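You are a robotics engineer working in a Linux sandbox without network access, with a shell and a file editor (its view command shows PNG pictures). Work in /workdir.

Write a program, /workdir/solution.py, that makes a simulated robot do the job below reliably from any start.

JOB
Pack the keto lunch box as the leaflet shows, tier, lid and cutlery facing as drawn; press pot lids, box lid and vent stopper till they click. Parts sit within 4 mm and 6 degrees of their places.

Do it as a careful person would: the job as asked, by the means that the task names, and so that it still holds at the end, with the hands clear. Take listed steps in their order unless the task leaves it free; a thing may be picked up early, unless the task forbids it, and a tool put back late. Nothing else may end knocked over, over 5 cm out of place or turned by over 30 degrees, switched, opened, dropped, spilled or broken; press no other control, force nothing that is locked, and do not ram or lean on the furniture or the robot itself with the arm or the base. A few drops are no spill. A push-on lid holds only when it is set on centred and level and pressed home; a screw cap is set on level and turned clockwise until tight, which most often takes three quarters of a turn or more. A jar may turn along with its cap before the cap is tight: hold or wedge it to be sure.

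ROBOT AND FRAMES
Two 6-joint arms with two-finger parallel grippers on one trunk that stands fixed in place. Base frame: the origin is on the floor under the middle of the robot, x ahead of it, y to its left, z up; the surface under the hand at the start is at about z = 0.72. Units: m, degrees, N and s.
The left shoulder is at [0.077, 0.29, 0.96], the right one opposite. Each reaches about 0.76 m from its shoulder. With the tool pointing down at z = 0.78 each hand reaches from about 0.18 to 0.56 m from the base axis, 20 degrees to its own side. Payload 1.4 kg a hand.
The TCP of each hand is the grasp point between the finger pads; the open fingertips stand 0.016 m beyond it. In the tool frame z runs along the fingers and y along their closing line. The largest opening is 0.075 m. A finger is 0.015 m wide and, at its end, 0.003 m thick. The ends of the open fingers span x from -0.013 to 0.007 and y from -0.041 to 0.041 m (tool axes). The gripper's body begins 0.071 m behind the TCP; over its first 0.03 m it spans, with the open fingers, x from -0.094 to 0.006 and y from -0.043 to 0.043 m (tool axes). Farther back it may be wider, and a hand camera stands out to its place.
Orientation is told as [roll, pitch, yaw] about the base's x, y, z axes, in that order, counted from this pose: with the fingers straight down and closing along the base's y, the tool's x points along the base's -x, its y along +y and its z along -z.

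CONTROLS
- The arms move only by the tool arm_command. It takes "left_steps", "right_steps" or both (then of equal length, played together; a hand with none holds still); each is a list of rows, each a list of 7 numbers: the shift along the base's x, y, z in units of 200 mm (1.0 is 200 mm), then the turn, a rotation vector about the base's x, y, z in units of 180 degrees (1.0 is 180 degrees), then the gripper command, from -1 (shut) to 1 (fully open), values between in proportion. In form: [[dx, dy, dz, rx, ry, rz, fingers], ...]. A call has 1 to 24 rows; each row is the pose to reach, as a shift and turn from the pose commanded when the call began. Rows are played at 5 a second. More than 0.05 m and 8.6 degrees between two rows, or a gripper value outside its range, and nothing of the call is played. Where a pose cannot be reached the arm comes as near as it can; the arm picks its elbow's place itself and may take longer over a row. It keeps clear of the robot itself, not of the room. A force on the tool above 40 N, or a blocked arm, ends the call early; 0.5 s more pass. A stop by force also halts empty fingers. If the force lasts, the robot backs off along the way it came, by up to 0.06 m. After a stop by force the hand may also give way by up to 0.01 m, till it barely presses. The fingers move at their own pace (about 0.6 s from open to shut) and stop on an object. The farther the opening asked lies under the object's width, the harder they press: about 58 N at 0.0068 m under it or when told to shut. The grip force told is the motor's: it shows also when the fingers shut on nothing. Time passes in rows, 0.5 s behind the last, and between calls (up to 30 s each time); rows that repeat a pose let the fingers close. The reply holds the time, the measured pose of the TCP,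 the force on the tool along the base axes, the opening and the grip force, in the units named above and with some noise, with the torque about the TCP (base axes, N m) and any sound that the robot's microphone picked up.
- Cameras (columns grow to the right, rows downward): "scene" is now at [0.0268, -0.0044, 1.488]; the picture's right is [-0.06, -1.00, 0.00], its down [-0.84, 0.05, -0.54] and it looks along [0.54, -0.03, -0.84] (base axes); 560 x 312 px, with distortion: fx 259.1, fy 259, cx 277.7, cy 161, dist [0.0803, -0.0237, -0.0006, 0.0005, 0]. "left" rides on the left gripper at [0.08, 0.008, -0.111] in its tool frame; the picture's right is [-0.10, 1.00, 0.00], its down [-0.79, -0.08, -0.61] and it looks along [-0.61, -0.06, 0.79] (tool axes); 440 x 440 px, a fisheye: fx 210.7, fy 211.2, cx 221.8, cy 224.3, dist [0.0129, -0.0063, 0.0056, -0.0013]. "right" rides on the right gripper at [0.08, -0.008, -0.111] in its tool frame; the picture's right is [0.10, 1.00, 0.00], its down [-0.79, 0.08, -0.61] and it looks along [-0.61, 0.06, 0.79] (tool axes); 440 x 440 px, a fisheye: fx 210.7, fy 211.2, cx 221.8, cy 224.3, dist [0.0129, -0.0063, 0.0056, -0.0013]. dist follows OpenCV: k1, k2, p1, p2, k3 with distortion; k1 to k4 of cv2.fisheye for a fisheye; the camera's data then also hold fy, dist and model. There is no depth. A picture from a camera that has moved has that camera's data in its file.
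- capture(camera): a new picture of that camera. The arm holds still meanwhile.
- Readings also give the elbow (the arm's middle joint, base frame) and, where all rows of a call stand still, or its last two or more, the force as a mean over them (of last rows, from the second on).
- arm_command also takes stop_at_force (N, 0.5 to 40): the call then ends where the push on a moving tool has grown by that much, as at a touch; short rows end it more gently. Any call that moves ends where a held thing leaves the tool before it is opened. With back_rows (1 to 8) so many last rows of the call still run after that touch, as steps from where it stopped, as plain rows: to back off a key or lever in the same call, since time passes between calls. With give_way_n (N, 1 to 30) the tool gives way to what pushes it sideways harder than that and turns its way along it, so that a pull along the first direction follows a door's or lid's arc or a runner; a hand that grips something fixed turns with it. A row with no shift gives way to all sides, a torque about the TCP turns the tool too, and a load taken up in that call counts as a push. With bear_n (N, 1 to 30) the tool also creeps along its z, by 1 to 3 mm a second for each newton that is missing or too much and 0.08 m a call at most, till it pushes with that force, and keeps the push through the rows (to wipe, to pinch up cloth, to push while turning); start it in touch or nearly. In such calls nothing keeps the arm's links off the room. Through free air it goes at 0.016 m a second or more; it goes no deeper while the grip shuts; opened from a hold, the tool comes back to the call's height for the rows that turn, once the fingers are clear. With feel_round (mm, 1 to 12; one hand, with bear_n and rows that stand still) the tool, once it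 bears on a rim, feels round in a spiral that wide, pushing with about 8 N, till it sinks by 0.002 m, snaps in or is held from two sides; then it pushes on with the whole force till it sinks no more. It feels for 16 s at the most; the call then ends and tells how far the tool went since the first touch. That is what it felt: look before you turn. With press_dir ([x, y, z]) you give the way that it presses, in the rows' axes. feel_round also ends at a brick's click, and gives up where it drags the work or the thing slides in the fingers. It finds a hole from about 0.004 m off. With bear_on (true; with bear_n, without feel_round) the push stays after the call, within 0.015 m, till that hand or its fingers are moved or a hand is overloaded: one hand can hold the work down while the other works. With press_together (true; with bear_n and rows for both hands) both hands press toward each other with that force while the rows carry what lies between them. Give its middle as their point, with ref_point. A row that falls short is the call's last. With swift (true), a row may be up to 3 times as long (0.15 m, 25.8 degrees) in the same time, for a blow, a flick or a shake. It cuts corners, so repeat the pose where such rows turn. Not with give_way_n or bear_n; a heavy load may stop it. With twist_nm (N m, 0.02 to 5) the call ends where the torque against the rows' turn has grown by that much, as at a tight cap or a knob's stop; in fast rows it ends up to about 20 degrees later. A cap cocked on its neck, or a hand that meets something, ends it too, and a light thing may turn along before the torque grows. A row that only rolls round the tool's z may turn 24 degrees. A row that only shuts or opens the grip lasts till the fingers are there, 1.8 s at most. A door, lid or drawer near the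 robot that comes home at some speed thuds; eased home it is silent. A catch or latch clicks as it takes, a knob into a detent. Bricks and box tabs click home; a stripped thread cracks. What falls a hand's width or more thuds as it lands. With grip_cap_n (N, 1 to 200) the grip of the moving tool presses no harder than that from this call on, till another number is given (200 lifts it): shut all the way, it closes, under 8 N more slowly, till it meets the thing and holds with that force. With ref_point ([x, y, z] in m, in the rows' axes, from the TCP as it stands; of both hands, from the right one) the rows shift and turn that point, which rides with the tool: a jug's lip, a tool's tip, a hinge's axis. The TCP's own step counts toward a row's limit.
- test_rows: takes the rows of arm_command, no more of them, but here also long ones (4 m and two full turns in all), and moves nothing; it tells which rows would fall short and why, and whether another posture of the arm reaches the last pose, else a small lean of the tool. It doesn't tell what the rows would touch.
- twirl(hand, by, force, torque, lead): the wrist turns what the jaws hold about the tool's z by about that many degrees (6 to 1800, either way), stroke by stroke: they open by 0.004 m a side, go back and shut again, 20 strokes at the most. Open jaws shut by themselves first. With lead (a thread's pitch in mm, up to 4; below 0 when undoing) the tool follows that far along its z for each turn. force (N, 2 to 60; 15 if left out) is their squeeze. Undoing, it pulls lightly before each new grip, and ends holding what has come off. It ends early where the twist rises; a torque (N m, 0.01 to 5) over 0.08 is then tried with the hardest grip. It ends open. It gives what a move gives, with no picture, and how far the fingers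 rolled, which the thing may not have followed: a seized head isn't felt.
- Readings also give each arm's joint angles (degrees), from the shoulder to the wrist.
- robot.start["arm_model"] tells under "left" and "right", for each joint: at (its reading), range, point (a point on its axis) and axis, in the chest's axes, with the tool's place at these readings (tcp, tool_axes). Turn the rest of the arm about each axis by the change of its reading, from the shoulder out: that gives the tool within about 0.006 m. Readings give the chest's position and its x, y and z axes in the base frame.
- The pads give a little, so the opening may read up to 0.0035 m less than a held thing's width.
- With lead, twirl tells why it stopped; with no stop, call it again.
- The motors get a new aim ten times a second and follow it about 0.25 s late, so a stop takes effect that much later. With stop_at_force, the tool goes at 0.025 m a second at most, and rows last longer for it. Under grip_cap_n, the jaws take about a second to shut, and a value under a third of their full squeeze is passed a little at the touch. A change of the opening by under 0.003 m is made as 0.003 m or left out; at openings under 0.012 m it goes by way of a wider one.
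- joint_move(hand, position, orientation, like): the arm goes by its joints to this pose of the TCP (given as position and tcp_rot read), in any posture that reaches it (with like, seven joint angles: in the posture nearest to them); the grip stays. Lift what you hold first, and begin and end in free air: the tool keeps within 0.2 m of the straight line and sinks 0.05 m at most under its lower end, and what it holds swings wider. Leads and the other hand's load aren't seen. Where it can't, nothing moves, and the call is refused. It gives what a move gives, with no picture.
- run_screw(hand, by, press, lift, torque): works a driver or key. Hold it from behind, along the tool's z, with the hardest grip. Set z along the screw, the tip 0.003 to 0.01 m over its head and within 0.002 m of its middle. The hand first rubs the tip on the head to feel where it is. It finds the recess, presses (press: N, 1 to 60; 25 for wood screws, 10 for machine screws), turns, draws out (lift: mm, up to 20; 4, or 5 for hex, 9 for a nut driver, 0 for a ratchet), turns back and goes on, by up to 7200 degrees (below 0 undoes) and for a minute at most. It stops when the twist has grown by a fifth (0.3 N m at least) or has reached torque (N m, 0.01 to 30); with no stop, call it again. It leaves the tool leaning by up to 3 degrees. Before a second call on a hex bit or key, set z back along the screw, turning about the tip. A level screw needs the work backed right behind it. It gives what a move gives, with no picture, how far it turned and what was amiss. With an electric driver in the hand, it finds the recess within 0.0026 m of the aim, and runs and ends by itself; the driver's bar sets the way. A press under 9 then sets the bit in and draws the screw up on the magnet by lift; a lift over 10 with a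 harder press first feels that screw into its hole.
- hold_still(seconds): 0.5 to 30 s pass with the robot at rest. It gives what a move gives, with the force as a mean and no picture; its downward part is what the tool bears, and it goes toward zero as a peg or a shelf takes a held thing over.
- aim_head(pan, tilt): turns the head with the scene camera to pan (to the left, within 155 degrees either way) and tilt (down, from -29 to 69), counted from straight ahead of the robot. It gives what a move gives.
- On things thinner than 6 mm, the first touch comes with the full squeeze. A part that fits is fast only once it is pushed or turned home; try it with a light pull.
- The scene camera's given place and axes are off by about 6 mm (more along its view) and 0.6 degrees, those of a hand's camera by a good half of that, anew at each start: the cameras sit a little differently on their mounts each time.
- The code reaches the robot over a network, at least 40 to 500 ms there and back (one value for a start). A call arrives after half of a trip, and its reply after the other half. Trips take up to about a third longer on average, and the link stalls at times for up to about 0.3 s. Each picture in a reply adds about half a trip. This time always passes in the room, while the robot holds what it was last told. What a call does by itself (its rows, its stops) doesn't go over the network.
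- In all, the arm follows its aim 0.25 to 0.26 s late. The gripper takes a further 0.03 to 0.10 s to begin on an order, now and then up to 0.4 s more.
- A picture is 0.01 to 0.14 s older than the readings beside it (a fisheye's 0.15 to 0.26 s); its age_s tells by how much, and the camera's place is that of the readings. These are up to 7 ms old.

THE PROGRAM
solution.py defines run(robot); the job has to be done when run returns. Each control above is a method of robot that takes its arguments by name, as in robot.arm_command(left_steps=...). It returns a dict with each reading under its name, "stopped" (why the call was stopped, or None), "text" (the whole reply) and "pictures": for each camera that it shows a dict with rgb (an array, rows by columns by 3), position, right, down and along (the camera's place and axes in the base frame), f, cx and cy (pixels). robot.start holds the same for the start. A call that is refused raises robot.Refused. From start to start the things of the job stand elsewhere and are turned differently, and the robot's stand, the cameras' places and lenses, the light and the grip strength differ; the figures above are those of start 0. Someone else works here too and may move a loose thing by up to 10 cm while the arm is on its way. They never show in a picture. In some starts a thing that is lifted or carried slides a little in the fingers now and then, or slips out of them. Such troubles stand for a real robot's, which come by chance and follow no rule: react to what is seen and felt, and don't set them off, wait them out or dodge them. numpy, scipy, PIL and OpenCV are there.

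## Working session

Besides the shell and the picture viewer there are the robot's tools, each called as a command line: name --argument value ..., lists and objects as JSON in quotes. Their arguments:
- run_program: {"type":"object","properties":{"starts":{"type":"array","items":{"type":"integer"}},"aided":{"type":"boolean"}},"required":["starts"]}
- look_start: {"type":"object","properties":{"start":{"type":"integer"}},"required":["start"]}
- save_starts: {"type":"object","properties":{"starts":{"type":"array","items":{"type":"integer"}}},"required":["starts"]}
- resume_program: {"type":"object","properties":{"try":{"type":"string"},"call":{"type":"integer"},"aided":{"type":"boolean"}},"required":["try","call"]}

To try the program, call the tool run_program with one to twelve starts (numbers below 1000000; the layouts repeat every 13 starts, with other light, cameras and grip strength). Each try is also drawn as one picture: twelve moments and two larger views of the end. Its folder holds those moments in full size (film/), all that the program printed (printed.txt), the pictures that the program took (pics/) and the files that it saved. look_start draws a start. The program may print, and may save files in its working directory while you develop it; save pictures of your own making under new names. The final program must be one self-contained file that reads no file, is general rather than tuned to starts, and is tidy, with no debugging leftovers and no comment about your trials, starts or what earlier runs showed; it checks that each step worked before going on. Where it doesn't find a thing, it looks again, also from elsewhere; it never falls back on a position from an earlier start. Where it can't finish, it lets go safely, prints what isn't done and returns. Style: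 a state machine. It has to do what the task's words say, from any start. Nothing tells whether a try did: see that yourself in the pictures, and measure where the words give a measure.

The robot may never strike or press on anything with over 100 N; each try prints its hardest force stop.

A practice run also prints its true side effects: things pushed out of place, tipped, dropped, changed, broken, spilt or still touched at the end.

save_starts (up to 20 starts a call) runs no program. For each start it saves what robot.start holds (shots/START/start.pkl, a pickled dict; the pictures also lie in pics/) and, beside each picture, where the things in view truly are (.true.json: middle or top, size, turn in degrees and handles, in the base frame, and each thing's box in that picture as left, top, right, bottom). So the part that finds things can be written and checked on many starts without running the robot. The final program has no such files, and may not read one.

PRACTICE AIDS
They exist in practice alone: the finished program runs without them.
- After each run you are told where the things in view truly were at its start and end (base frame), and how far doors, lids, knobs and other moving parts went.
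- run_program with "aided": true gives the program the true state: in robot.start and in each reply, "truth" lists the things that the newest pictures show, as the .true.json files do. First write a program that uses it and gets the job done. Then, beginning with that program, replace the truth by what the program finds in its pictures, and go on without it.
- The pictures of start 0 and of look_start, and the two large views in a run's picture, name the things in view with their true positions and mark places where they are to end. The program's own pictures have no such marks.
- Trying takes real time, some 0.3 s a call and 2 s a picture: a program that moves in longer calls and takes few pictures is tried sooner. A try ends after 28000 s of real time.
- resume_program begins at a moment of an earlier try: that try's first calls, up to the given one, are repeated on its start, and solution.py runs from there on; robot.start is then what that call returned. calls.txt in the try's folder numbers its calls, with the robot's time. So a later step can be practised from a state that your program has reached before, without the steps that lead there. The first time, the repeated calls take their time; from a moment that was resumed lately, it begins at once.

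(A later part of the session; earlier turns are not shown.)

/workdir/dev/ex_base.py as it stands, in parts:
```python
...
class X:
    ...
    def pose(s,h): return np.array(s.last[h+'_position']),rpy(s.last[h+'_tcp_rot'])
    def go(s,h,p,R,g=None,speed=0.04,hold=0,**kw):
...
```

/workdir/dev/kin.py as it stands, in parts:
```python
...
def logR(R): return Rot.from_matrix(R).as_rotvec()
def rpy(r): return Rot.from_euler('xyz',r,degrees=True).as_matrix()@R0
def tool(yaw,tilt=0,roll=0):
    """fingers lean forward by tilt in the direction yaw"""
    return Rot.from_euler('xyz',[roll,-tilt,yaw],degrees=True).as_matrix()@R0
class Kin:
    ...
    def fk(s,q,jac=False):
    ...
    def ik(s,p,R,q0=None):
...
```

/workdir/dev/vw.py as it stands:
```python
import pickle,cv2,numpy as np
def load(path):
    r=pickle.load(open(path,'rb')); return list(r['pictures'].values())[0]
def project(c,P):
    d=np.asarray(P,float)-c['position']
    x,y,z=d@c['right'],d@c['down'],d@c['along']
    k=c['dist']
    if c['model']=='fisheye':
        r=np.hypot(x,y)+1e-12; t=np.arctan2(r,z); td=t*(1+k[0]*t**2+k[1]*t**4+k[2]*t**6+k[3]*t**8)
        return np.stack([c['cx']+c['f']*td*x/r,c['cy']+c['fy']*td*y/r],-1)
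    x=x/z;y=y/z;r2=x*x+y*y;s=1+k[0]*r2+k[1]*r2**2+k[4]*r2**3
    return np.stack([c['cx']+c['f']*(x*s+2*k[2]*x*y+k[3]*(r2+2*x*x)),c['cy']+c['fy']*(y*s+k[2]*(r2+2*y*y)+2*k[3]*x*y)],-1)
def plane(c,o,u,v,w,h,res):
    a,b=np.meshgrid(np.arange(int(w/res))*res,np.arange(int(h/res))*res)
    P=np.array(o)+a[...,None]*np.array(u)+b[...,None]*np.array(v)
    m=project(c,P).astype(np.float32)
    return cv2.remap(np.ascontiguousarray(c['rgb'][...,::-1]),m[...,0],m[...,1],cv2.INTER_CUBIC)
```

View /workdir/v/a.png

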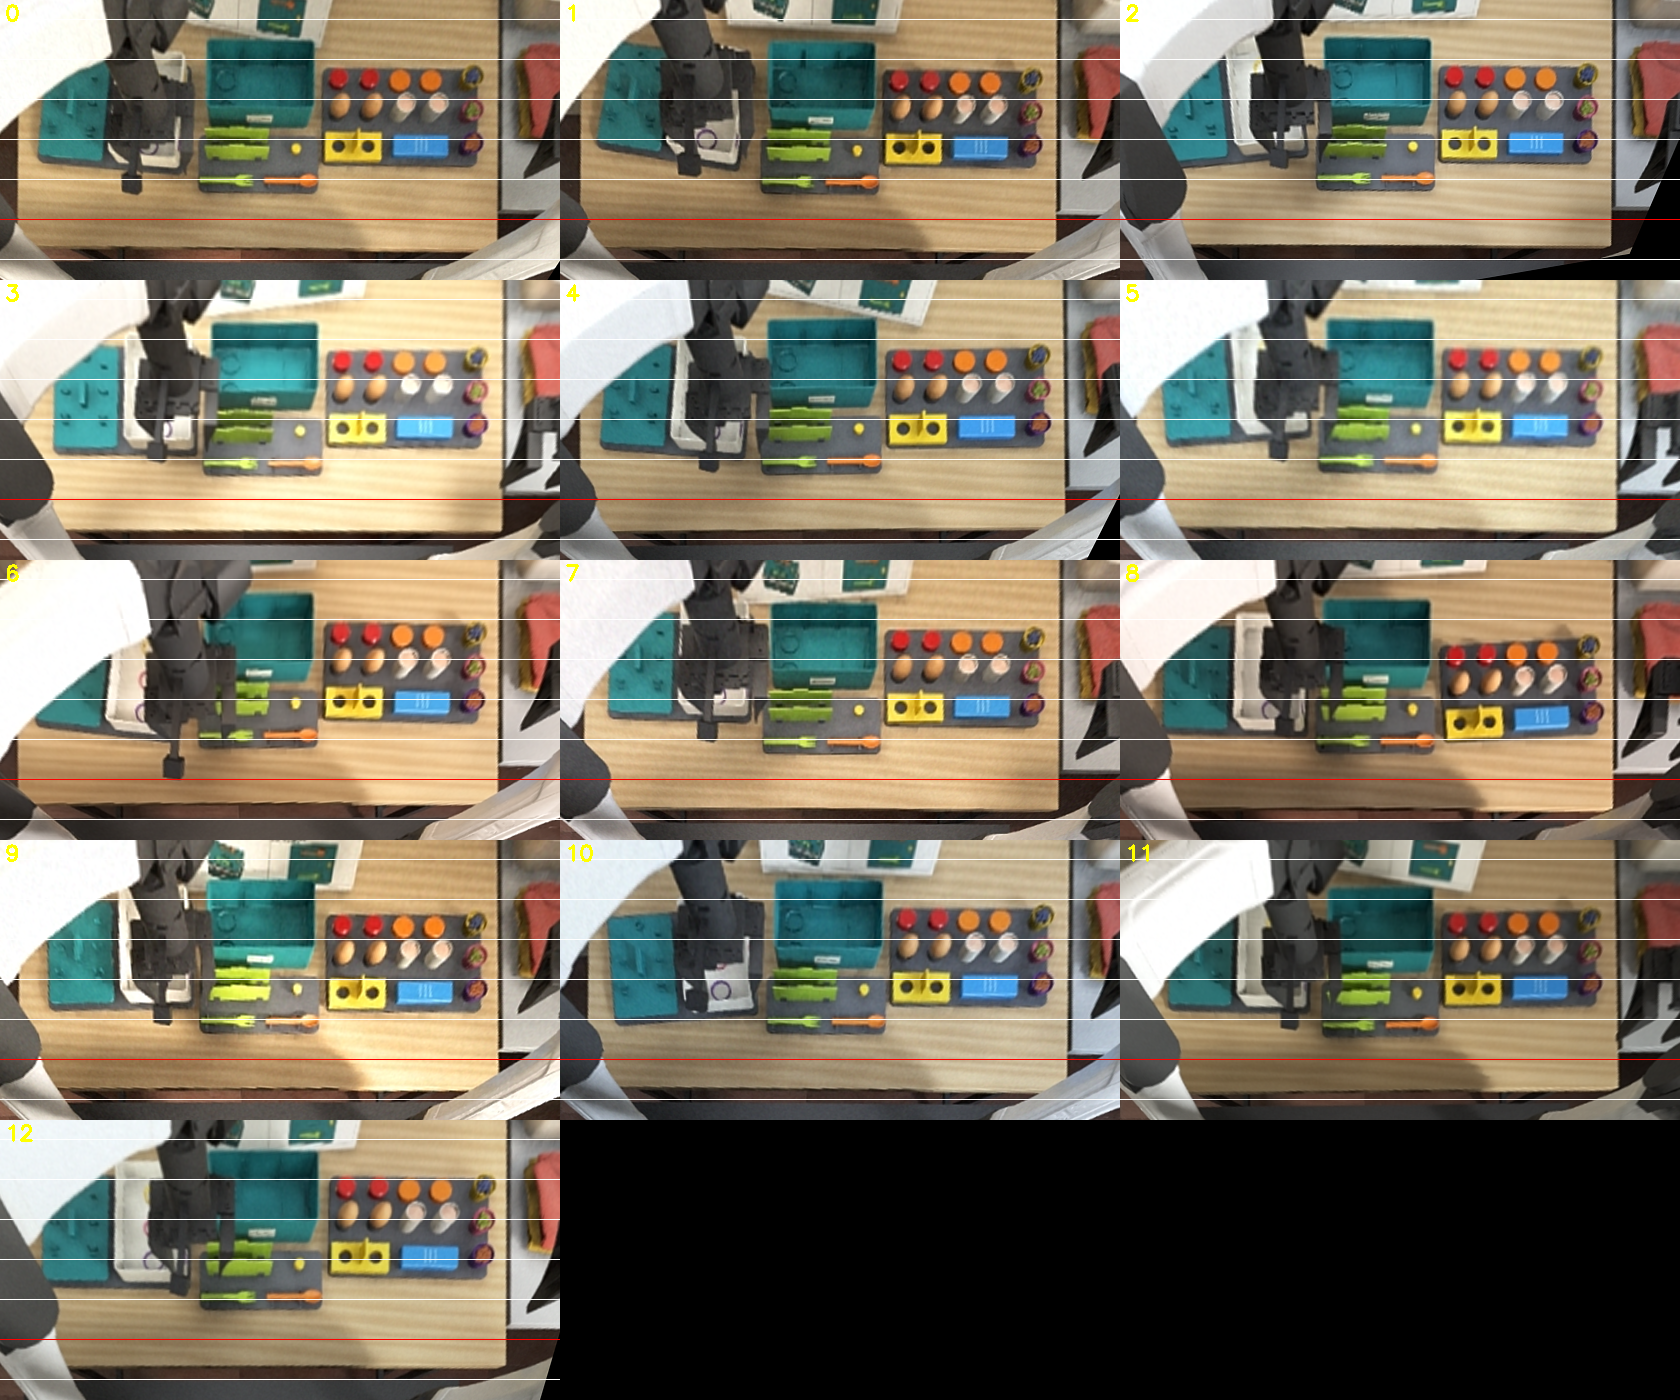

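run_program --starts '[0]' --aided true

```text
start 0: the program ran to its end; ended at 32 s after 20 calls; force stops 0; side effects: none; picture: runs/005_start0/film.png
truly, at the start (base frame, m): upper tier middle [0.549, 0.213, 0.752], turned -5.0 degrees; dip pot middle [0.56, -0.394, 0.748], turned -90.0 degrees; hard boiled egg middle [0.56, -0.242, 0.758], turned -90.0 degrees; hard boiled egg middle [0.56, -0.318, 0.758], turned -90.0 degrees; dip pot middle [0.56, -0.47, 0.748], turned -90.0 degrees; waxed cheese round middle [0.637, -0.242, 0.737], turned -90.0 degrees; waxed cheese round middle [0.637, -0.318, 0.737], turned -90.0 degrees; almond cup middle [0.475, -0.56, 0.742], turned -90.0 degrees; lunch fork middle [0.388, 0.028, 0.739], turned -90.0 degrees; lunch spoon middle [0.388, -0.128, 0.739], turned -90.0 degrees; divider middle [0.446, 0.002, 0.758], turned -90.0 degrees; divider middle [0.486, 0.002, 0.758], turned -90.0 degrees; ice pack middle [0.475, -0.442, 0.737], turned 0.0 degrees; egg cradle middle [0.474, -0.28, 0.752], turned 0.0 degrees; olive cup middle [0.555, -0.56, 0.742], turned -90.0 degrees; blueberry cup middle [0.635, -0.56, 0.742], turned -90.0 degrees
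truly, at the end (base frame, m): upper tier middle [0.549, 0.213, 0.752], turned -5.0 degrees; dip pot middle [0.56, -0.394, 0.748], turned -90.0 degrees; hard boiled egg middle [0.56, -0.242, 0.758], turned -90.0 degrees; hard boiled egg middle [0.56, -0.318, 0.758], turned -90.0 degrees; dip pot middle [0.56, -0.47, 0.748], turned -90.0 degrees; waxed cheese round middle [0.637, -0.242, 0.737], turned -90.0 degrees; waxed cheese round middle [0.637, -0.318, 0.737], turned -90.0 degrees; almond cup middle [0.475, -0.56, 0.742], turned -90.0 degrees; lunch fork middle [0.388, 0.028, 0.739], turned -90.0 degrees; lunch spoon middle [0.388, -0.128, 0.739], turned -90.0 degrees; divider middle [0.446, 0.002, 0.758], turned -90.0 degrees; divider middle [0.485, 0.002, 0.758], turned -90.0 degrees; ice pack middle [0.475, -0.442, 0.737], turned 0.0 degrees; egg cradle middle [0.474, -0.28, 0.752], turned 0.0 degrees; olive cup middle [0.555, -0.56, 0.742], turned -90.0 degrees; blueberry cup middle [0.635, -0.56, 0.742], turned -90.0 degrees
left t 2.4 to [0.28 0.45 0.98] err mm [-3.2  2.5  0.1] deg [0.6 0.2 0.2] F [-4.4, -2.9, -3.7] w 0.075 []
right t 5.2 to [ 0.5 -0.2  0.9] err mm [-4.9 -2.4  0. ] deg [-0.   0.4  0.1] F [0.8, -0.3, 1.5] w 0.0379 []
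right t 7.1 to [ 0.6   -0.168  0.83 ] err mm [-2.7 -2.2  6.4] deg [ 0.2 -0.4  0.1] F [-7.7, -2.7, -0.6] w 0.0379 []
right t 9.0 to [ 0.6   -0.168  0.762] err mm [ 1.5 -0.7 11. ] deg [ 0.3 -0.6  0.2] F [-1.5, -1.7, 0.9] w 0.0379 []
right t 11.0 to [ 0.6   -0.168  0.762] err mm [ 2.5 -1.9 11.2] deg [ 0.1 -0.9 -0. ] F [-5.9, -2.2, 3.8] w 0.0027 []
[0.62, 0.26, 2.22] [-0.21, 0.15, -0.03]
right t 14.1 to [ 0.57  -0.168  0.9  ] err mm [-10.8  -8.4 -24.8] deg [-2.3  4.   0.3] F [0.4, -1.5, -5.5] w 0.0027 []
[0.07, -0.48, -5.56] [-0.29, -0.04, 0.04]
right t 19.6 to [ 0.34 -0.46  0.9 ] err mm [-2.4 -6.9 -6.9] deg [-1.7  1.8 -0.3] F [2.9, -0.8, -2.4] w 0.0027 []
[2.41, -0.68, -2.38] [-0.39, -0.02, -0.06]
right t 22.2 to [ 0.335 -0.46   0.8  ] err mm [-3.  -4.4 -0.9] deg [-1.7  1.6 -0.1] F [-0.2, 0.0, -0.7] w 0.0027 []
[0.69, 0.34, 0.16] [-0.35, 0.12, -0.08]
right t 24.8 to [ 0.335 -0.46   0.76 ] err mm [ 0.4 -3.2 11.5] deg [-1.   0.5  0.1] F [-2.6, 0.1, 11.6] w 0.0027 []
[-1.96, 0.44, 12.87] [0.18, 0.71, 0.13]
right t 27.0 to [ 0.335 -0.46   0.76 ] err mm [ 0.6 -3.1 12. ] deg [-1.   0.5  0.1] F [1.0, 0.8, -0.6] w 0.0227 []
right t 30.0 to [ 0.335 -0.46   0.9  ] err mm [-1.9  1.1 -5.8] deg [0.1 0.8 0.1] F [0.0, -0.4, -2.6] w 0.0227 []
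right t 31.4 to [ 0.3  -0.6   0.95] err mm [-3.1  3.8  1. ] deg [-0.1 -0.5 -0. ] F [-6.2, 9.6, -5.4] w 0.0748 []
```

```bash
cd /workdir/dev; python3 -c "
from vw import *
def g(n): return cv2.resize(load(f'../runs/005_start0/{n}.pkl')['rgb'][::-1,::-1,::-1][130:].copy(),None,fx=1.3,fy=1.3,interpolation=cv2.INTER_CUBIC)
def s(n): return cv2.resize(load(f'../runs/005_start0/{n}.pkl')['rgb'][60:,200:,::-1].copy(),(572,403),interpolation=cv2.INTER_CUBIC)
cv2.imwrite('../v/a.png',np.vstack([np.hstack([g('r2'),g('r3'),g('r4')]),np.hstack([s('s1'),s('s2'),s('s3')])]))
"
```

```text
(no output)
```

View /workdir/v/a.png

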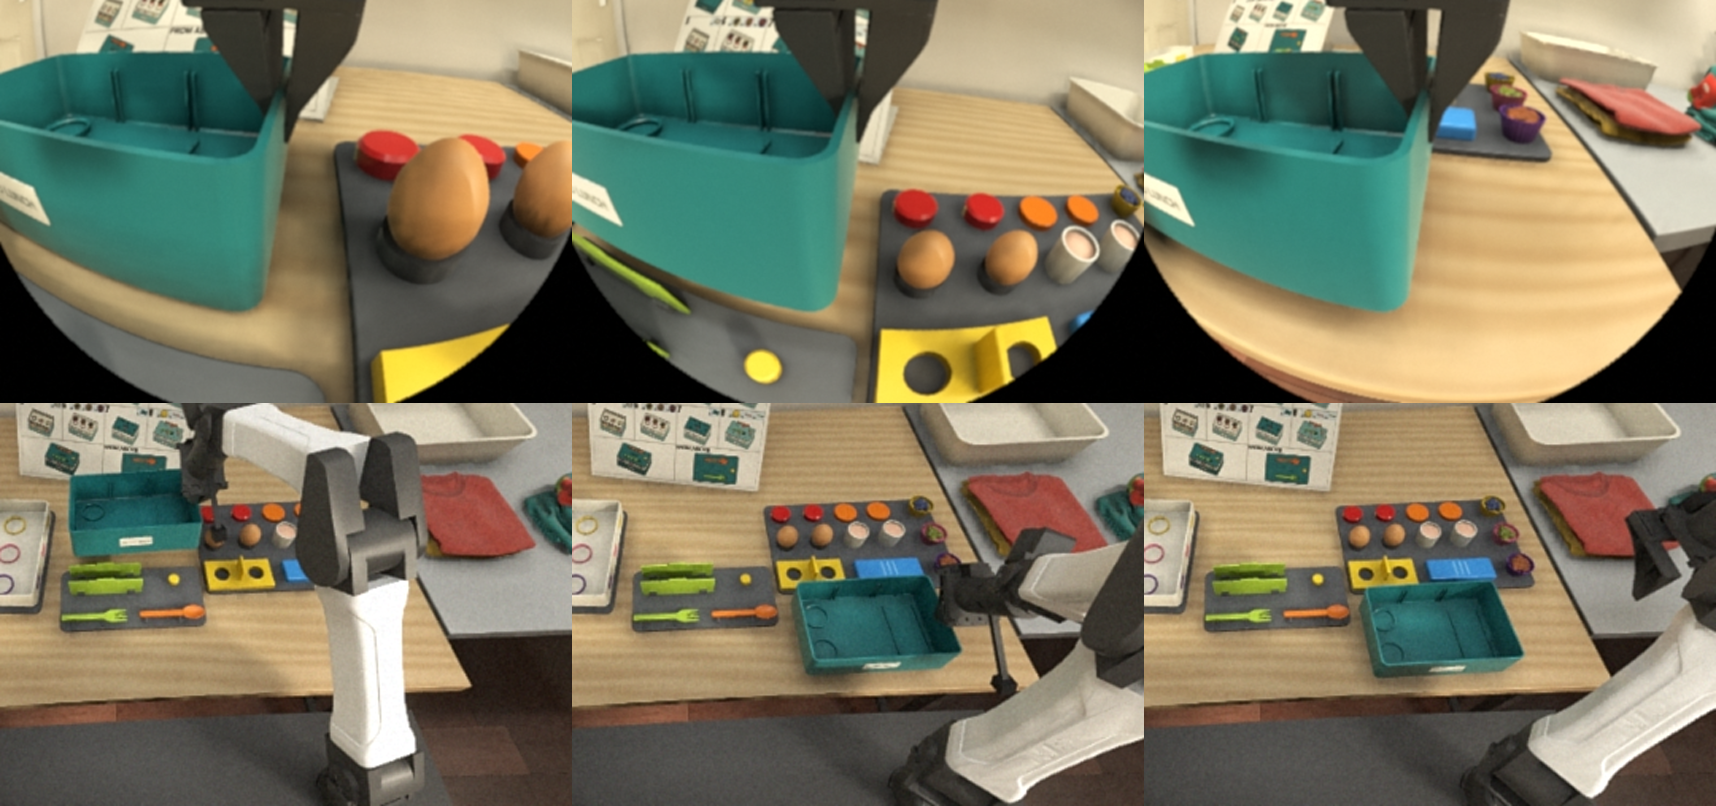

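```bash
cd /workdir
cd dev; cat > ex4.py <<'EOF'
def run(robot):
    x=X(robot); log=[]
    h='right'; K=x.K[h]
    def rows(qs,tag):
        pc,Rc=x.cmd[h]; way=[K.fk(q) for q in qs]
        rr=[[float(v) for v in [*((a-pc)/.2),*(logR(b@Rc.T)/np.pi),1]] for a,b in way]
        x.last=robot.arm_command(right_steps=rr); x.cmd[h]=way[-1]
        log.append((tag,np.array(qs),{k:v for k,v in x.last.items() if k not in('text','truth')}))
    def wait(t,tag):
        x.last=robot.hold_still(seconds=t); log.append((tag,log[-1][1][-1:],{k:v for k,v in x.last.items() if k not in('text','truth')}))
    for pi,(p,R) in enumerate([([0.32,-0.3,0.82],tool(10,10)),([0.58,-0.4,0.85],tool(-10,35))]):
        x.go(h,p,R); q0,_=K.ik(np.array(p),R)
        d=np.radians([1,1,0,1,1,1,1])
        for a in list(np.arange(0.3,3.1,0.3))+list(np.arange(2.7,-3.1,-0.3))+list(np.arange(-2.7,0.1,0.3)):
            rows([q0+a*d],('stair',pi,a))
        wait(2,('wait',pi)); wait(5,('wait',pi))
        for a in [4,0,-4,0]:
            rows([q0+a*d],('jump',pi,a)); wait(0.5,('wait',pi)); wait(2,('wait',pi))
        for s in [1,-1]:
            rows([q0+4*s*d],('jump',pi,s*4))
            rows([q0+s*a*(-1)**i*d for i,a in enumerate(np.linspace(2,0,22))],('dither',pi,s))
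            rows([q0+4*s*d],('jump',pi,s*4))
            rows([q0+s*a*(-1)**i*d for i,a in enumerate(np.linspace(2,0,12)) for _ in (0,1)],('dither2',pi,s))
    pickle.dump((robot.start['arm_model'],log),open('log.pkl','wb'))
EOF
cat kin.py ex_base.py ex4.py > ../solution.py
```

```text
(no output)
```

run_program --starts '[0]' --aided true

```text
start 0: the program crashed; ended at 42 s after 44 calls; force stops 0; side effects: none; picture: runs/006_start0/film.png
truly, at the start (base frame, m): upper tier middle [0.549, 0.213, 0.752], turned -5.0 degrees; dip pot middle [0.56, -0.394, 0.748], turned -90.0 degrees; hard boiled egg middle [0.56, -0.242, 0.758], turned -90.0 degrees; hard boiled egg middle [0.56, -0.318, 0.758], turned -90.0 degrees; dip pot middle [0.56, -0.47, 0.748], turned -90.0 degrees; waxed cheese round middle [0.637, -0.242, 0.737], turned -90.0 degrees; waxed cheese round middle [0.637, -0.318, 0.737], turned -90.0 degrees; almond cup middle [0.475, -0.56, 0.742], turned -90.0 degrees; lunch fork middle [0.388, 0.028, 0.739], turned -90.0 degrees; lunch spoon middle [0.388, -0.128, 0.739], turned -90.0 degrees; divider middle [0.446, 0.002, 0.758], turned -90.0 degrees; divider middle [0.486, 0.002, 0.758], turned -90.0 degrees; ice pack middle [0.475, -0.442, 0.737], turned 0.0 degrees; egg cradle middle [0.474, -0.28, 0.752], turned 0.0 degrees; olive cup middle [0.555, -0.56, 0.742], turned -90.0 degrees; blueberry cup middle [0.635, -0.56, 0.742], turned -90.0 degrees
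truly, at the end (base frame, m): upper tier middle [0.549, 0.213, 0.752], turned -5.0 degrees; dip pot middle [0.56, -0.394, 0.748], turned -90.0 degrees; hard boiled egg middle [0.56, -0.242, 0.758], turned -90.0 degrees; hard boiled egg middle [0.56, -0.318, 0.758], turned -90.0 degrees; dip pot middle [0.56, -0.47, 0.748], turned -90.0 degrees; waxed cheese round middle [0.637, -0.242, 0.737], turned -90.0 degrees; waxed cheese round middle [0.637, -0.318, 0.737], turned -90.0 degrees; almond cup middle [0.475, -0.56, 0.742], turned -90.0 degrees; lunch fork middle [0.388, 0.028, 0.739], turned -90.0 degrees; lunch spoon middle [0.388, -0.128, 0.739], turned -90.0 degrees; divider middle [0.446, 0.002, 0.758], turned -90.0 degrees; divider middle [0.486, 0.002, 0.758], turned -90.0 degrees; ice pack middle [0.475, -0.442, 0.737], turned 0.0 degrees; egg cradle middle [0.474, -0.28, 0.752], turned 0.0 degrees; olive cup middle [0.555, -0.56, 0.742], turned -90.0 degrees; blueberry cup middle [0.635, -0.56, 0.742], turned -90.0 degrees
right t 2.2 to [ 0.32 -0.3   0.82] err mm [1.6 1.4 4.2] deg [ 0.4 -0.2  0.1] F [-0.2, -1.0, 2.2] w 0.075 []
Traceback (most recent call last):
  File "solution.py", line 81, in run
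    rows([q0+a*d],('jump',pi,a)); wait(0.5,('wait',pi)); wait(2,('wait',pi))
    ~~~~^^^^^^^^^^^^^^^^^^^^^^^^
  File "solution.py", line 70, in rows
    x.last=robot.arm_command(right_steps=rr); x.cmd[h]=way[-1]
           ~~~~~~~~~~~~~~~~~^^^^^^^^^^^^^^^^
Refused: row 1 steps farther than a row can; nothing moved
```

```bash
cd /workdir/dev; sed -i 's/for a in \[4,0,-4,0\]/for a in [2,0,-2,0]/; s/rows(\[q0+4\*s\*d\]/rows([q0+s*d,q0+2*s*d]/g; s/np.linspace(2,0,22)/np.linspace(1.2,0,22)/; s/np.linspace(2,0,12)/np.linspace(1.2,0,12)/' ex4.py; cat kin.py ex_base.py ex4.py > ../solution.py
```

```text
(no output)
```

run_program --starts '[0]' --aided true

```text
start 0: the program ran to its end; ended at 171 s after 126 calls; force stops 0; side effects: none; picture: runs/007_start0/film.png
truly, at the start (base frame, m): upper tier middle [0.549, 0.213, 0.752], turned -5.0 degrees; dip pot middle [0.56, -0.394, 0.748], turned -90.0 degrees; hard boiled egg middle [0.56, -0.242, 0.758], turned -90.0 degrees; hard boiled egg middle [0.56, -0.318, 0.758], turned -90.0 degrees; dip pot middle [0.56, -0.47, 0.748], turned -90.0 degrees; waxed cheese round middle [0.637, -0.242, 0.737], turned -90.0 degrees; waxed cheese round middle [0.637, -0.318, 0.737], turned -90.0 degrees; almond cup middle [0.475, -0.56, 0.742], turned -90.0 degrees; lunch fork middle [0.388, 0.028, 0.739], turned -90.0 degrees; lunch spoon middle [0.388, -0.128, 0.739], turned -90.0 degrees; divider middle [0.446, 0.002, 0.758], turned -90.0 degrees; divider middle [0.486, 0.002, 0.758], turned -90.0 degrees; ice pack middle [0.475, -0.442, 0.737], turned 0.0 degrees; egg cradle middle [0.474, -0.28, 0.752], turned 0.0 degrees; olive cup middle [0.555, -0.56, 0.742], turned -90.0 degrees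; blueberry cup middle [0.635, -0.56, 0.742], turned -90.0 degrees
truly, at the end (base frame, m): upper tier middle [0.549, 0.213, 0.752], turned -5.0 degrees; dip pot middle [0.56, -0.394, 0.748], turned -90.0 degrees; hard boiled egg middle [0.56, -0.242, 0.758], turned -90.0 degrees; hard boiled egg middle [0.56, -0.318, 0.758], turned -90.0 degrees; dip pot middle [0.56, -0.47, 0.748], turned -90.0 degrees; waxed cheese round middle [0.637, -0.242, 0.737], turned -90.0 degrees; waxed cheese round middle [0.637, -0.318, 0.737], turned -90.0 degrees; almond cup middle [0.475, -0.56, 0.742], turned -90.0 degrees; lunch fork middle [0.388, 0.028, 0.739], turned -90.0 degrees; lunch spoon middle [0.388, -0.128, 0.739], turned -90.0 degrees; divider middle [0.446, 0.002, 0.758], turned -90.0 degrees; divider middle [0.486, 0.002, 0.758], turned -90.0 degrees; ice pack middle [0.475, -0.442, 0.737], turned 0.0 degrees; egg cradle middle [0.474, -0.28, 0.752], turned 0.0 degrees; olive cup middle [0.555, -0.56, 0.742], turned -90.0 degrees; blueberry cup middle [0.635, -0.56, 0.742], turned -90.0 degrees
right t 2.2 to [ 0.32 -0.3   0.82] err mm [1.6 1.4 4.2] deg [ 0.4 -0.2  0.1] F [-0.2, -1.0, 2.2] w 0.075 []
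right t 87.2 to [ 0.58 -0.4   0.85] err mm [-4.4  4.3  5.5] deg [0.  0.3 1. ] F [-11.4, 1.9, -0.5] w 0.075 []
```

```bash
cd /workdir/dev; cat > t3.py <<'EOF'
import pickle
from kin import *
np.set_printoptions(precision=2,suppress=True,linewidth=200)
m,log=pickle.load(open('../runs/007_start0/log.pkl','rb'))
K=Kin(m['right']); J=K.J
for i,(tag,qs,r) in enumerate(log):
    q=np.radians(r['right_joint angles']); p,R=K.fk(q)
    q2,_=K.ik(np.array(r['right_position']),rpy(r['right_tcp_rot']),q)
    if tag[0]=='stair' and i%2: continue
    print(tag[0][:7].ljust(7),f'{tag[-1]:4.1f}',r['t'],np.degrees(q-qs[-1])[J],np.degrees(q2-qs[-1])[J],(np.array(r['right_position'])-p)*1e3)
EOF
python3 t3.py; python3 -c "import matplotlib; print(matplotlib.__version__)"
```

```text
stair    0.3 3.0 [-0.14 -0.67 -0.32  0.26 -0.77 -0.17] [-0.17 -0.62 -0.29  0.18 -0.75 -0.17] [-0.01 -0.18 -0.33]
stair    0.9 4.5 [ 0.06 -0.77 -0.32 -0.24 -0.17 -0.27] [-0.02 -0.78 -0.19 -0.33 -0.18 -0.37] [-0.52 -0.43 -0.42]
stair    1.5 6.1 [-0.44 -0.67 -0.32 -0.04 -0.57 -0.57] [-0.44 -0.68 -0.31 -0.   -0.61 -0.63] [-0.18  0.05 -0.  ]
stair    2.1 7.9 [-0.34 -0.77 -0.02 -0.24 -0.57 -0.37] [-0.39 -0.75 -0.07 -0.23 -0.58 -0.41] [ 0.32 -0.21  0.09]
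stair    2.7 9.5 [-0.14 -0.67 -0.12 -0.44 -0.27 -0.07] [-0.06 -0.64 -0.13 -0.38 -0.19  0.01] [-0.26  0.14 -0.04]
stair    2.7 11.1 [ 0.06 -0.17  0.18  0.06  0.03  0.03] [ 0.09 -0.21  0.13  0.11  0.05  0.15] [0.26 0.17 0.28]
stair    2.1 12.7 [0.26 0.33 0.68 0.36 0.43 0.43] [0.29 0.33 0.71 0.31 0.38 0.45] [-0.03  0.27 -0.12]
stair    1.5 14.2 [0.16 0.13 0.78 0.46 0.23 0.33] [0.18 0.22 0.73 0.47 0.22 0.35] [ 0.06  0.1  -0.2 ]
stair    0.9 15.8 [0.16 0.43 0.48 0.56 0.33 0.53] [0.26 0.51 0.5  0.55 0.36 0.55] [-0.32  0.32 -0.38]
stair    0.3 17.4 [0.06 0.63 0.38 0.66 0.33 0.23] [0.06 0.61 0.4  0.63 0.29 0.19] [ 0.05  0.07 -0.02]
stair   -0.3 19.0 [0.06 0.53 0.68 0.36 0.33 0.13] [0.09 0.52 0.62 0.35 0.38 0.17] [0.47 0.02 0.23]
stair   -0.9 20.6 [0.16 0.53 0.58 0.46 0.13 0.33] [0.17 0.59 0.52 0.49 0.19 0.32] [ 0.14 -0.13 -0.08]
stair   -1.5 22.1 [0.36 0.63 0.58 0.26 0.53 0.43] [0.47 0.6  0.6  0.3  0.65 0.49] [-0.25  0.21  0.06]
stair   -2.1 23.7 [0.26 0.73 0.38 0.46 0.23 0.33] [0.29 0.7  0.33 0.53 0.29 0.33] [ 0.16 -0.04  0.32]
stair   -2.7 25.3 [0.16 0.63 0.38 0.26 0.13 0.23] [0.18 0.58 0.46 0.22 0.14 0.27] [-0.27  0.11 -0.11]
stair   -2.7 26.9 [0.16 0.33 0.18 0.16 0.13 0.33] [0.19 0.36 0.13 0.25 0.14 0.31] [-0.14  0.12 -0.02]
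stair   -2.1 28.5 [-0.14 -0.17 -0.42 -0.24 -0.17 -0.27] [-0.17 -0.17 -0.47 -0.16 -0.19 -0.27] [ 0.   -0.07  0.17]
stair   -1.5 30.1 [-0.34 -0.37 -0.32 -0.44 -0.17 -0.27] [-0.31 -0.43 -0.31 -0.45 -0.21 -0.32] [0.12 0.21 0.22]
stair   -0.9 31.6 [-0.34 -0.57 -0.32 -0.24 -0.27 -0.17] [-0.27 -0.53 -0.36 -0.27 -0.24 -0.2 ] [ 0.35  0.24 -0.03]
stair   -0.3 33.2 [-0.44 -0.47 -0.42 -0.14 -0.57 -0.67] [-0.4  -0.44 -0.42 -0.13 -0.52 -0.62] [-0.13  0.09 -0.14]
wait     0.0 36.6 [-0.54 -0.67 -0.02 -0.24 -0.57 -0.57] [-0.52 -0.58 -0.05 -0.19 -0.56 -0.59] [-0.24  0.02 -0.29]
wait     0.0 42.2 [-0.54 -0.57 -0.02 -0.14 -0.57 -0.57] [-0.48 -0.61  0.01 -0.22 -0.55 -0.55] [0.22 0.22 0.04]
jump     2.0 43.0 [-0.44 -0.67 -0.12 -0.54 -0.17 -0.47] [-0.48 -0.62 -0.13 -0.56 -0.17 -0.49] [ 0.03 -0.19 -0.17]
wait     0.0 44.2 [-0.34 -0.67 -0.12 -0.44 -0.17 -0.37] [-0.31 -0.63 -0.11 -0.47 -0.15 -0.42] [-0.03  0.04 -0.2 ]
wait     0.0 46.8 [-0.34 -0.57 -0.12 -0.44 -0.17 -0.37] [-0.28 -0.65 -0.06 -0.5  -0.14 -0.39] [0.03 0.15 0.07]
jump     0.0 47.6 [0.66 0.63 0.28 0.76 0.63 0.73] [0.68 0.7  0.25 0.88 0.62 0.73] [-0.45  0.12 -0.18]
wait     0.0 48.7 [0.66 0.63 0.28 0.76 0.63 0.73] [0.65 0.64 0.29 0.8  0.6  0.7 ] [-0.25  0.02 -0.08]
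wait     0.0 51.3 [0.66 0.63 0.28 0.76 0.63 0.73] [0.63 0.67 0.2  0.87 0.59 0.67] [ 0.05 -0.08  0.12]
jump    -2.0 52.1 [0.46 0.63 0.08 0.76 0.53 0.63] [0.48 0.58 0.03 0.87 0.55 0.59] [-0.04  0.03  0.37]
wait     0.0 53.2 [0.46 0.63 0.08 0.76 0.53 0.63] [0.45 0.52 0.11 0.76 0.52 0.57] [ 0.06 -0.07  0.37]
wait     0.0 55.8 [ 0.46  0.63 -0.02  0.76  0.53  0.63] [0.44 0.58 0.05 0.66 0.5  0.56] [ 0.08 -0.05 -0.02]
jump     0.0 56.6 [-0.64 -0.57 -0.52 -0.34 -0.57 -0.87] [-0.6  -0.56 -0.5  -0.28 -0.5  -0.84] [-0.44  0.02 -0.15]
wait     0.0 57.7 [-0.64 -0.57 -0.42 -0.24 -0.57 -0.87] [-0.6  -0.58 -0.44 -0.31 -0.5  -0.84] [0.48 0.01 0.12]
wait     0.0 60.3 [-0.64 -0.57 -0.42 -0.24 -0.57 -0.87] [-0.58 -0.59 -0.37 -0.37 -0.5  -0.82] [ 0.28  0.11 -0.08]
jump     4.0 61.3 [-0.74 -0.97  0.18 -0.34 -0.37 -0.97] [-0.73 -0.99  0.25 -0.44 -0.39 -0.94] [-0.02  0.12 -0.18]
dither   1.0 66.3 [-0.04  0.03 -0.02  0.26  0.03  0.03] [ 0.01  0.09 -0.11  0.31  0.05  0.  ] [0.25 0.15 0.03]
jump     4.0 67.3 [-0.34 -0.77 -0.12 -0.14 -0.27 -0.37] [-0.23 -0.72 -0.24 -0.03 -0.2  -0.24] [0.29 0.39 0.21]
dither2  1.0 72.7 [-0.14 -0.07  0.08 -0.14 -0.07 -0.07] [-0.11 -0.07  0.11 -0.14 -0.04 -0.11] [-0.21 -0.02 -0.13]
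jump    -4.0 73.7 [-0.04  0.73  0.28  0.86  0.13  0.03] [-0.05  0.79  0.25  0.83  0.15 -0.04] [ 0.2  -0.17 -0.17]
dither  -1.0 78.6 [ 0.16  0.03 -0.12  0.06  0.03  0.03] [ 0.13  0.04 -0.16  0.12  0.01  0.03] [ 0.   -0.07  0.1 ]
jump    -4.0 79.6 [-0.04  0.53  0.68  0.66  0.13  0.03] [0.04 0.51 0.71 0.56 0.15 0.05] [0.32 0.29 0.02]
dither2 -1.0 85.0 [ 0.06 -0.27  0.28 -0.04 -0.07  0.03] [ 0.07 -0.25  0.27 -0.03  0.01  0.06] [-0.06 -0.19 -0.08]
stair    0.3 88.0 [ 0.09 -1.13  0.31  0.52 -0.33 -0.39] [ 0.05 -1.21  0.39  0.42 -0.38 -0.43] [ 0.07 -0.27  0.38]
stair    0.9 89.6 [-0.21 -1.13 -0.29 -0.08 -0.43 -0.49] [-0.26 -1.08 -0.31 -0.02 -0.48 -0.46] [-0.29 -0.23 -0.44]
stair    1.5 91.2 [-0.41 -0.83 -0.29 -0.18 -0.43 -0.49] [-0.35 -0.81 -0.43 -0.06 -0.39 -0.47] [0.37 0.4  0.45]
stair    2.1 92.8 [-0.51 -1.03 -0.19 -0.28 -0.53 -0.59] [-0.5  -1.06 -0.17 -0.26 -0.62 -0.59] [-0.02  0.38  0.12]
stair    2.7 94.4 [-0.41 -1.13  0.11 -0.18 -0.53 -0.19] [-0.39 -1.17  0.14 -0.24 -0.53 -0.2 ] [0.19 0.1  0.24]
stair    2.7 96.0 [ 0.09 -0.73  0.11  0.12 -0.03  0.01] [ 0.11 -0.78  0.13  0.1  -0.01  0.08] [0.13 0.15 0.34]
stair    2.1 97.8 [ 0.39 -0.13  0.11  0.52  0.47  0.21] [ 0.4  -0.16  0.06  0.54  0.48  0.21] [ 0.32 -0.01  0.52]
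stair    1.5 99.4 [0.09 0.47 0.71 0.12 0.17 0.21] [0.15 0.41 0.71 0.09 0.18 0.23] [0.36 0.41 0.53]
stair    0.9 101.0 [0.19 0.97 0.71 0.32 0.17 0.11] [0.22 0.89 0.77 0.24 0.19 0.11] [0.24 0.2  0.47]
stair    0.3 102.7 [0.19 0.87 0.51 0.42 0.27 0.41] [0.21 0.86 0.63 0.31 0.27 0.36] [-0.17  0.16 -0.4 ]
stair   -0.3 104.4 [0.29 1.17 0.11 0.72 0.27 0.21] [0.31 1.15 0.18 0.67 0.27 0.22] [-0.09  0.22 -0.16]
stair   -0.9 106.0 [0.19 0.97 0.01 0.62 0.07 0.31] [ 0.22  1.05 -0.09  0.66  0.13  0.28] [ 0.29  0.08 -0.2 ]
stair   -1.5 107.6 [0.19 1.37 0.11 0.62 0.17 0.11] [0.25 1.43 0.   0.7  0.21 0.14] [ 0.27  0.48 -0.08]
stair   -2.1 109.1 [0.19 0.97 0.61 0.22 0.17 0.41] [0.23 0.98 0.64 0.14 0.19 0.4 ] [ 0.19  0.25 -0.08]
stair   -2.7 110.7 [ 0.39  1.07  0.91 -0.18  0.57  0.51] [ 0.38  1.12  0.88 -0.12  0.52  0.5 ] [-0.09  0.05 -0.35]
stair   -2.7 112.3 [-0.01  0.97  0.21 -0.18  0.17  0.01] [-0.04  0.96  0.19 -0.06  0.2  -0.  ] [-0.38 -0.31 -0.01]
stair   -2.1 114.1 [-0.31  0.37 -0.19 -0.18 -0.33 -0.19] [-0.37  0.31 -0.06 -0.26 -0.38 -0.21] [-0.35 -0.4  -0.09]
stair   -1.5 115.7 [-0.31 -0.23 -0.19 -0.38 -0.33 -0.39] [-0.34 -0.19 -0.23 -0.32 -0.41 -0.38] [-0.06 -0.03 -0.26]
stair   -0.9 117.4 [-0.51 -0.83 -0.19 -0.58 -0.53 -0.59] [-0.54 -0.83 -0.13 -0.7  -0.59 -0.55] [ 0.12 -0.11 -0.12]
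stair   -0.3 119.1 [-0.21 -0.63 -0.39 -0.38  0.07 -0.39] [-0.19 -0.6  -0.36 -0.43  0.03 -0.39] [ 0.08  0.27 -0.34]
wait     1.0 122.5 [-0.21 -0.83 -0.29 -0.58 -0.33 -0.49] [-0.18 -0.83 -0.32 -0.65 -0.33 -0.53] [0.46 0.16 0.28]
wait     1.0 128.1 [-0.21 -0.83 -0.29 -0.58 -0.33 -0.49] [-0.15 -0.81 -0.25 -0.64 -0.31 -0.51] [ 0.06  0.46 -0.32]
jump     2.0 128.9 [-0.11 -0.83 -0.19 -0.58 -0.43 -0.39] [-0.08 -0.87 -0.19 -0.63 -0.36 -0.39] [ 0.3  -0.02  0.44]
wait     1.0 130.0 [-0.11 -0.73 -0.19 -0.48 -0.23 -0.19] [-0.09 -0.73 -0.24 -0.52 -0.26 -0.22] [0.49 0.21 0.34]
wait     1.0 132.5 [-0.11 -0.73 -0.19 -0.48 -0.23 -0.19] [-0.08 -0.74 -0.18 -0.57 -0.26 -0.21] [0.39 0.31 0.14]
jump     0.0 133.3 [0.19 1.17 0.21 1.12 0.07 0.11] [0.24 1.1  0.33 1.07 0.07 0.18] [-0.21  0.6   0.04]
wait     1.0 134.4 [0.19 1.17 0.21 1.12 0.07 0.11] [0.26 1.09 0.31 1.09 0.17 0.19] [-0.21  0.4   0.14]
wait     1.0 137.0 [0.19 1.07 0.21 1.12 0.07 0.11] [0.24 1.13 0.15 1.22 0.16 0.18] [-0.12  0.24 -0.34]
jump    -2.0 137.8 [0.19 0.97 0.11 0.82 0.37 0.51] [0.17 1.02 0.08 0.85 0.33 0.54] [-0.04 -0.04 -0.3 ]
wait     1.0 138.9 [0.19 0.97 0.01 0.82 0.37 0.41] [ 0.18  1.05 -0.05  0.94  0.41  0.4 ] [-0.32 -0.16 -0.63]
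wait     1.0 141.4 [0.19 0.97 0.01 0.82 0.37 0.41] [0.17 0.99 0.04 0.82 0.4  0.39] [-0.22 -0.26 -0.33]
jump     0.0 142.2 [-0.51 -0.93 -0.59 -0.58 -0.43 -0.29] [-0.49 -0.91 -0.63 -0.55 -0.41 -0.21] [0.11 0.12 0.06]
wait     1.0 143.3 [-0.51 -0.93 -0.59 -0.58 -0.53 -0.29] [-0.51 -0.92 -0.62 -0.55 -0.57 -0.3 ] [0.05 0.13 0.06]
wait     1.0 145.9 [-0.31 -0.83 -0.59 -0.48 -0.33 -0.29] [-0.28 -0.82 -0.57 -0.5  -0.35 -0.28] [ 0.04  0.36 -0.15]
jump     4.0 146.9 [-0.31 -0.63 -0.69 -0.38 -0.33 -0.59] [-0.31 -0.69 -0.68 -0.32 -0.32 -0.5 ] [-0.12  0.04  0.39]
dither   1.0 151.9 [-0.11  0.07  0.71 -0.48 -0.13  0.11] [-0.05  0.02  0.83 -0.55 -0.11  0.12] [-0.17  0.52 -0.16]
jump     4.0 152.9 [-0.51 -0.83 -0.69 -0.68 -0.53 -0.49] [-0.48 -0.83 -0.63 -0.74 -0.5  -0.48] [-0.06  0.23 -0.27]
dither2  1.0 158.3 [-0.11  0.67  0.21 -0.08 -0.13 -0.19] [-0.08  0.66  0.34 -0.1  -0.19 -0.16] [-0.52  0.55 -0.67]
jump    -4.0 159.3 [0.19 0.87 0.61 0.62 0.27 0.41] [0.22 0.88 0.57 0.7  0.34 0.42] [-0.09  0.08 -0.02]
dither  -1.0 164.3 [-0.11 -0.03  0.31 -0.18 -0.13  0.11] [-0.08 -0.04  0.38 -0.24 -0.13  0.1 ] [-0.07  0.26 -0.26]
jump    -4.0 165.3 [0.19 1.57 0.11 0.82 0.37 0.11] [0.21 1.65 0.05 0.85 0.37 0.17] [ 0.12  0.25 -0.4 ]
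dither2 -1.0 170.7 [-0.11  0.37  0.11  0.12 -0.03  0.11] [-0.02  0.31  0.18  0.11  0.01  0.14] [-0.07  0.78  0.14]Traceback (most recent call last):
  File "<string>", line 1, in <module>
    import matplotlib; print(matplotlib.__version__)
    ^^^^^^^^^^^^^^^^^
ModuleNotFoundError: No module named 'matplotlib'
```

```bash
cd /workdir
cd dev; cat >> ex_base.py <<'EOF'
    def goj(s,h,p,R,g=None,hold=1):
        K=s.K[h]
        if g is not None: s.g[h]=g
        q0,_=K.ik(*s.cmd[h],np.radians(s.last[h+'_joint angles'])); q1,e=K.ik(np.array(p,float),R,q0)
        if e>1e-4 or q1[3]<0.2: print('unreachable',h,p); return False
        n=1
        while True:
            way=[K.fk(q0+(q1-q0)*i/n) for i in range(n+1)]
            if all(np.linalg.norm(a[0]-b[0])<.04 and np.linalg.norm(logR(a[1]@b[1].T))<.135 for a,b in zip(way,way[1:])): break
            n+=1
        way=way[1:]+way[-1:]*hold
        while way:
            part,way=way[:24],way[24:]; pc,Rc=s.cmd[h]
            s.last=s.r.arm_command(**{h+'_steps':[[float(v) for v in [*((a-pc)/.2),*(logR(b@Rc.T)/np.pi),s.g[h]]] for a,b in part]}); s.cmd[h]=part[-1]
            if s.last['stopped'] or 'out of reach' in s.last['text']:
                print('STOP',h,p,s.last['stopped'],[l for l in s.last['text'].split('\n') if 'reach' in l]); s.cmd[h]=s.pose(h); return False
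        s.qc=q1
        return True
    def shot(s,cam,tag):
        if not hasattr(s,'shots'): s.shots=[]
        s.last=s.r.hold_still(seconds=0.5)
        r=s.r.capture(camera=cam)
        s.shots.append(dict(tag=tag,cam=cam,pic=r['pictures'][cam],truth=r.get('truth'),qc=getattr(s,'qc',None),read={k:v for k,v in s.last.items() if k not in('text','truth','pictures')}))
    def save(s): pickle.dump((s.r.start,s.shots),open('shots.pkl','wb'))
EOF
cat > ex5.py <<'EOF'
def run(robot):
    x=X(robot); rng=np.random.default_rng(1)
    x.goj('left',[0.28,0.45,0.98],tool(0,0)); x.shot('scene','scene')
    for h,sg in [('left',1),('right',-1)]:
        x.goj(h,[0.33,0.33*sg,0.9],tool(0,-5))
        for g in [1,0.3,-0.4,-1]:
            x.goj(h,[0.33,0.33*sg,0.9],tool(0,-5),g=g,hold=4); x.shot(h,'fingers')
        x.goj(h,[0.33,0.33*sg,0.9],tool(0,-5),g=1,hold=2)
        n=0
        while n<(22 if h=='left' else 30):
            if h=='left': p=[rng.uniform(.42,.64),rng.uniform(-.05,.45),rng.uniform(.84,.9)]
            else: p=[rng.uniform(.40,.62),rng.uniform(-.55,.02),rng.uniform(.84,.9)]
            R=tool(rng.uniform(-90,90),rng.uniform(-5,35))
            q,e=x.K[h].ik(np.array(p),R)
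            if e>1e-4 or q[3]<0.35 or abs(q[4])>1.48 or abs(q[6])>1.95: continue
            x.goj(h,p,R); x.shot(h,'tour'); n+=1
        x.goj(h,[0.28,0.45*sg,0.98],tool(0,0))
    x.save()
EOF
cat kin.py ex_base.py ex5.py > ../solution.py
```

```text
(no output)
```

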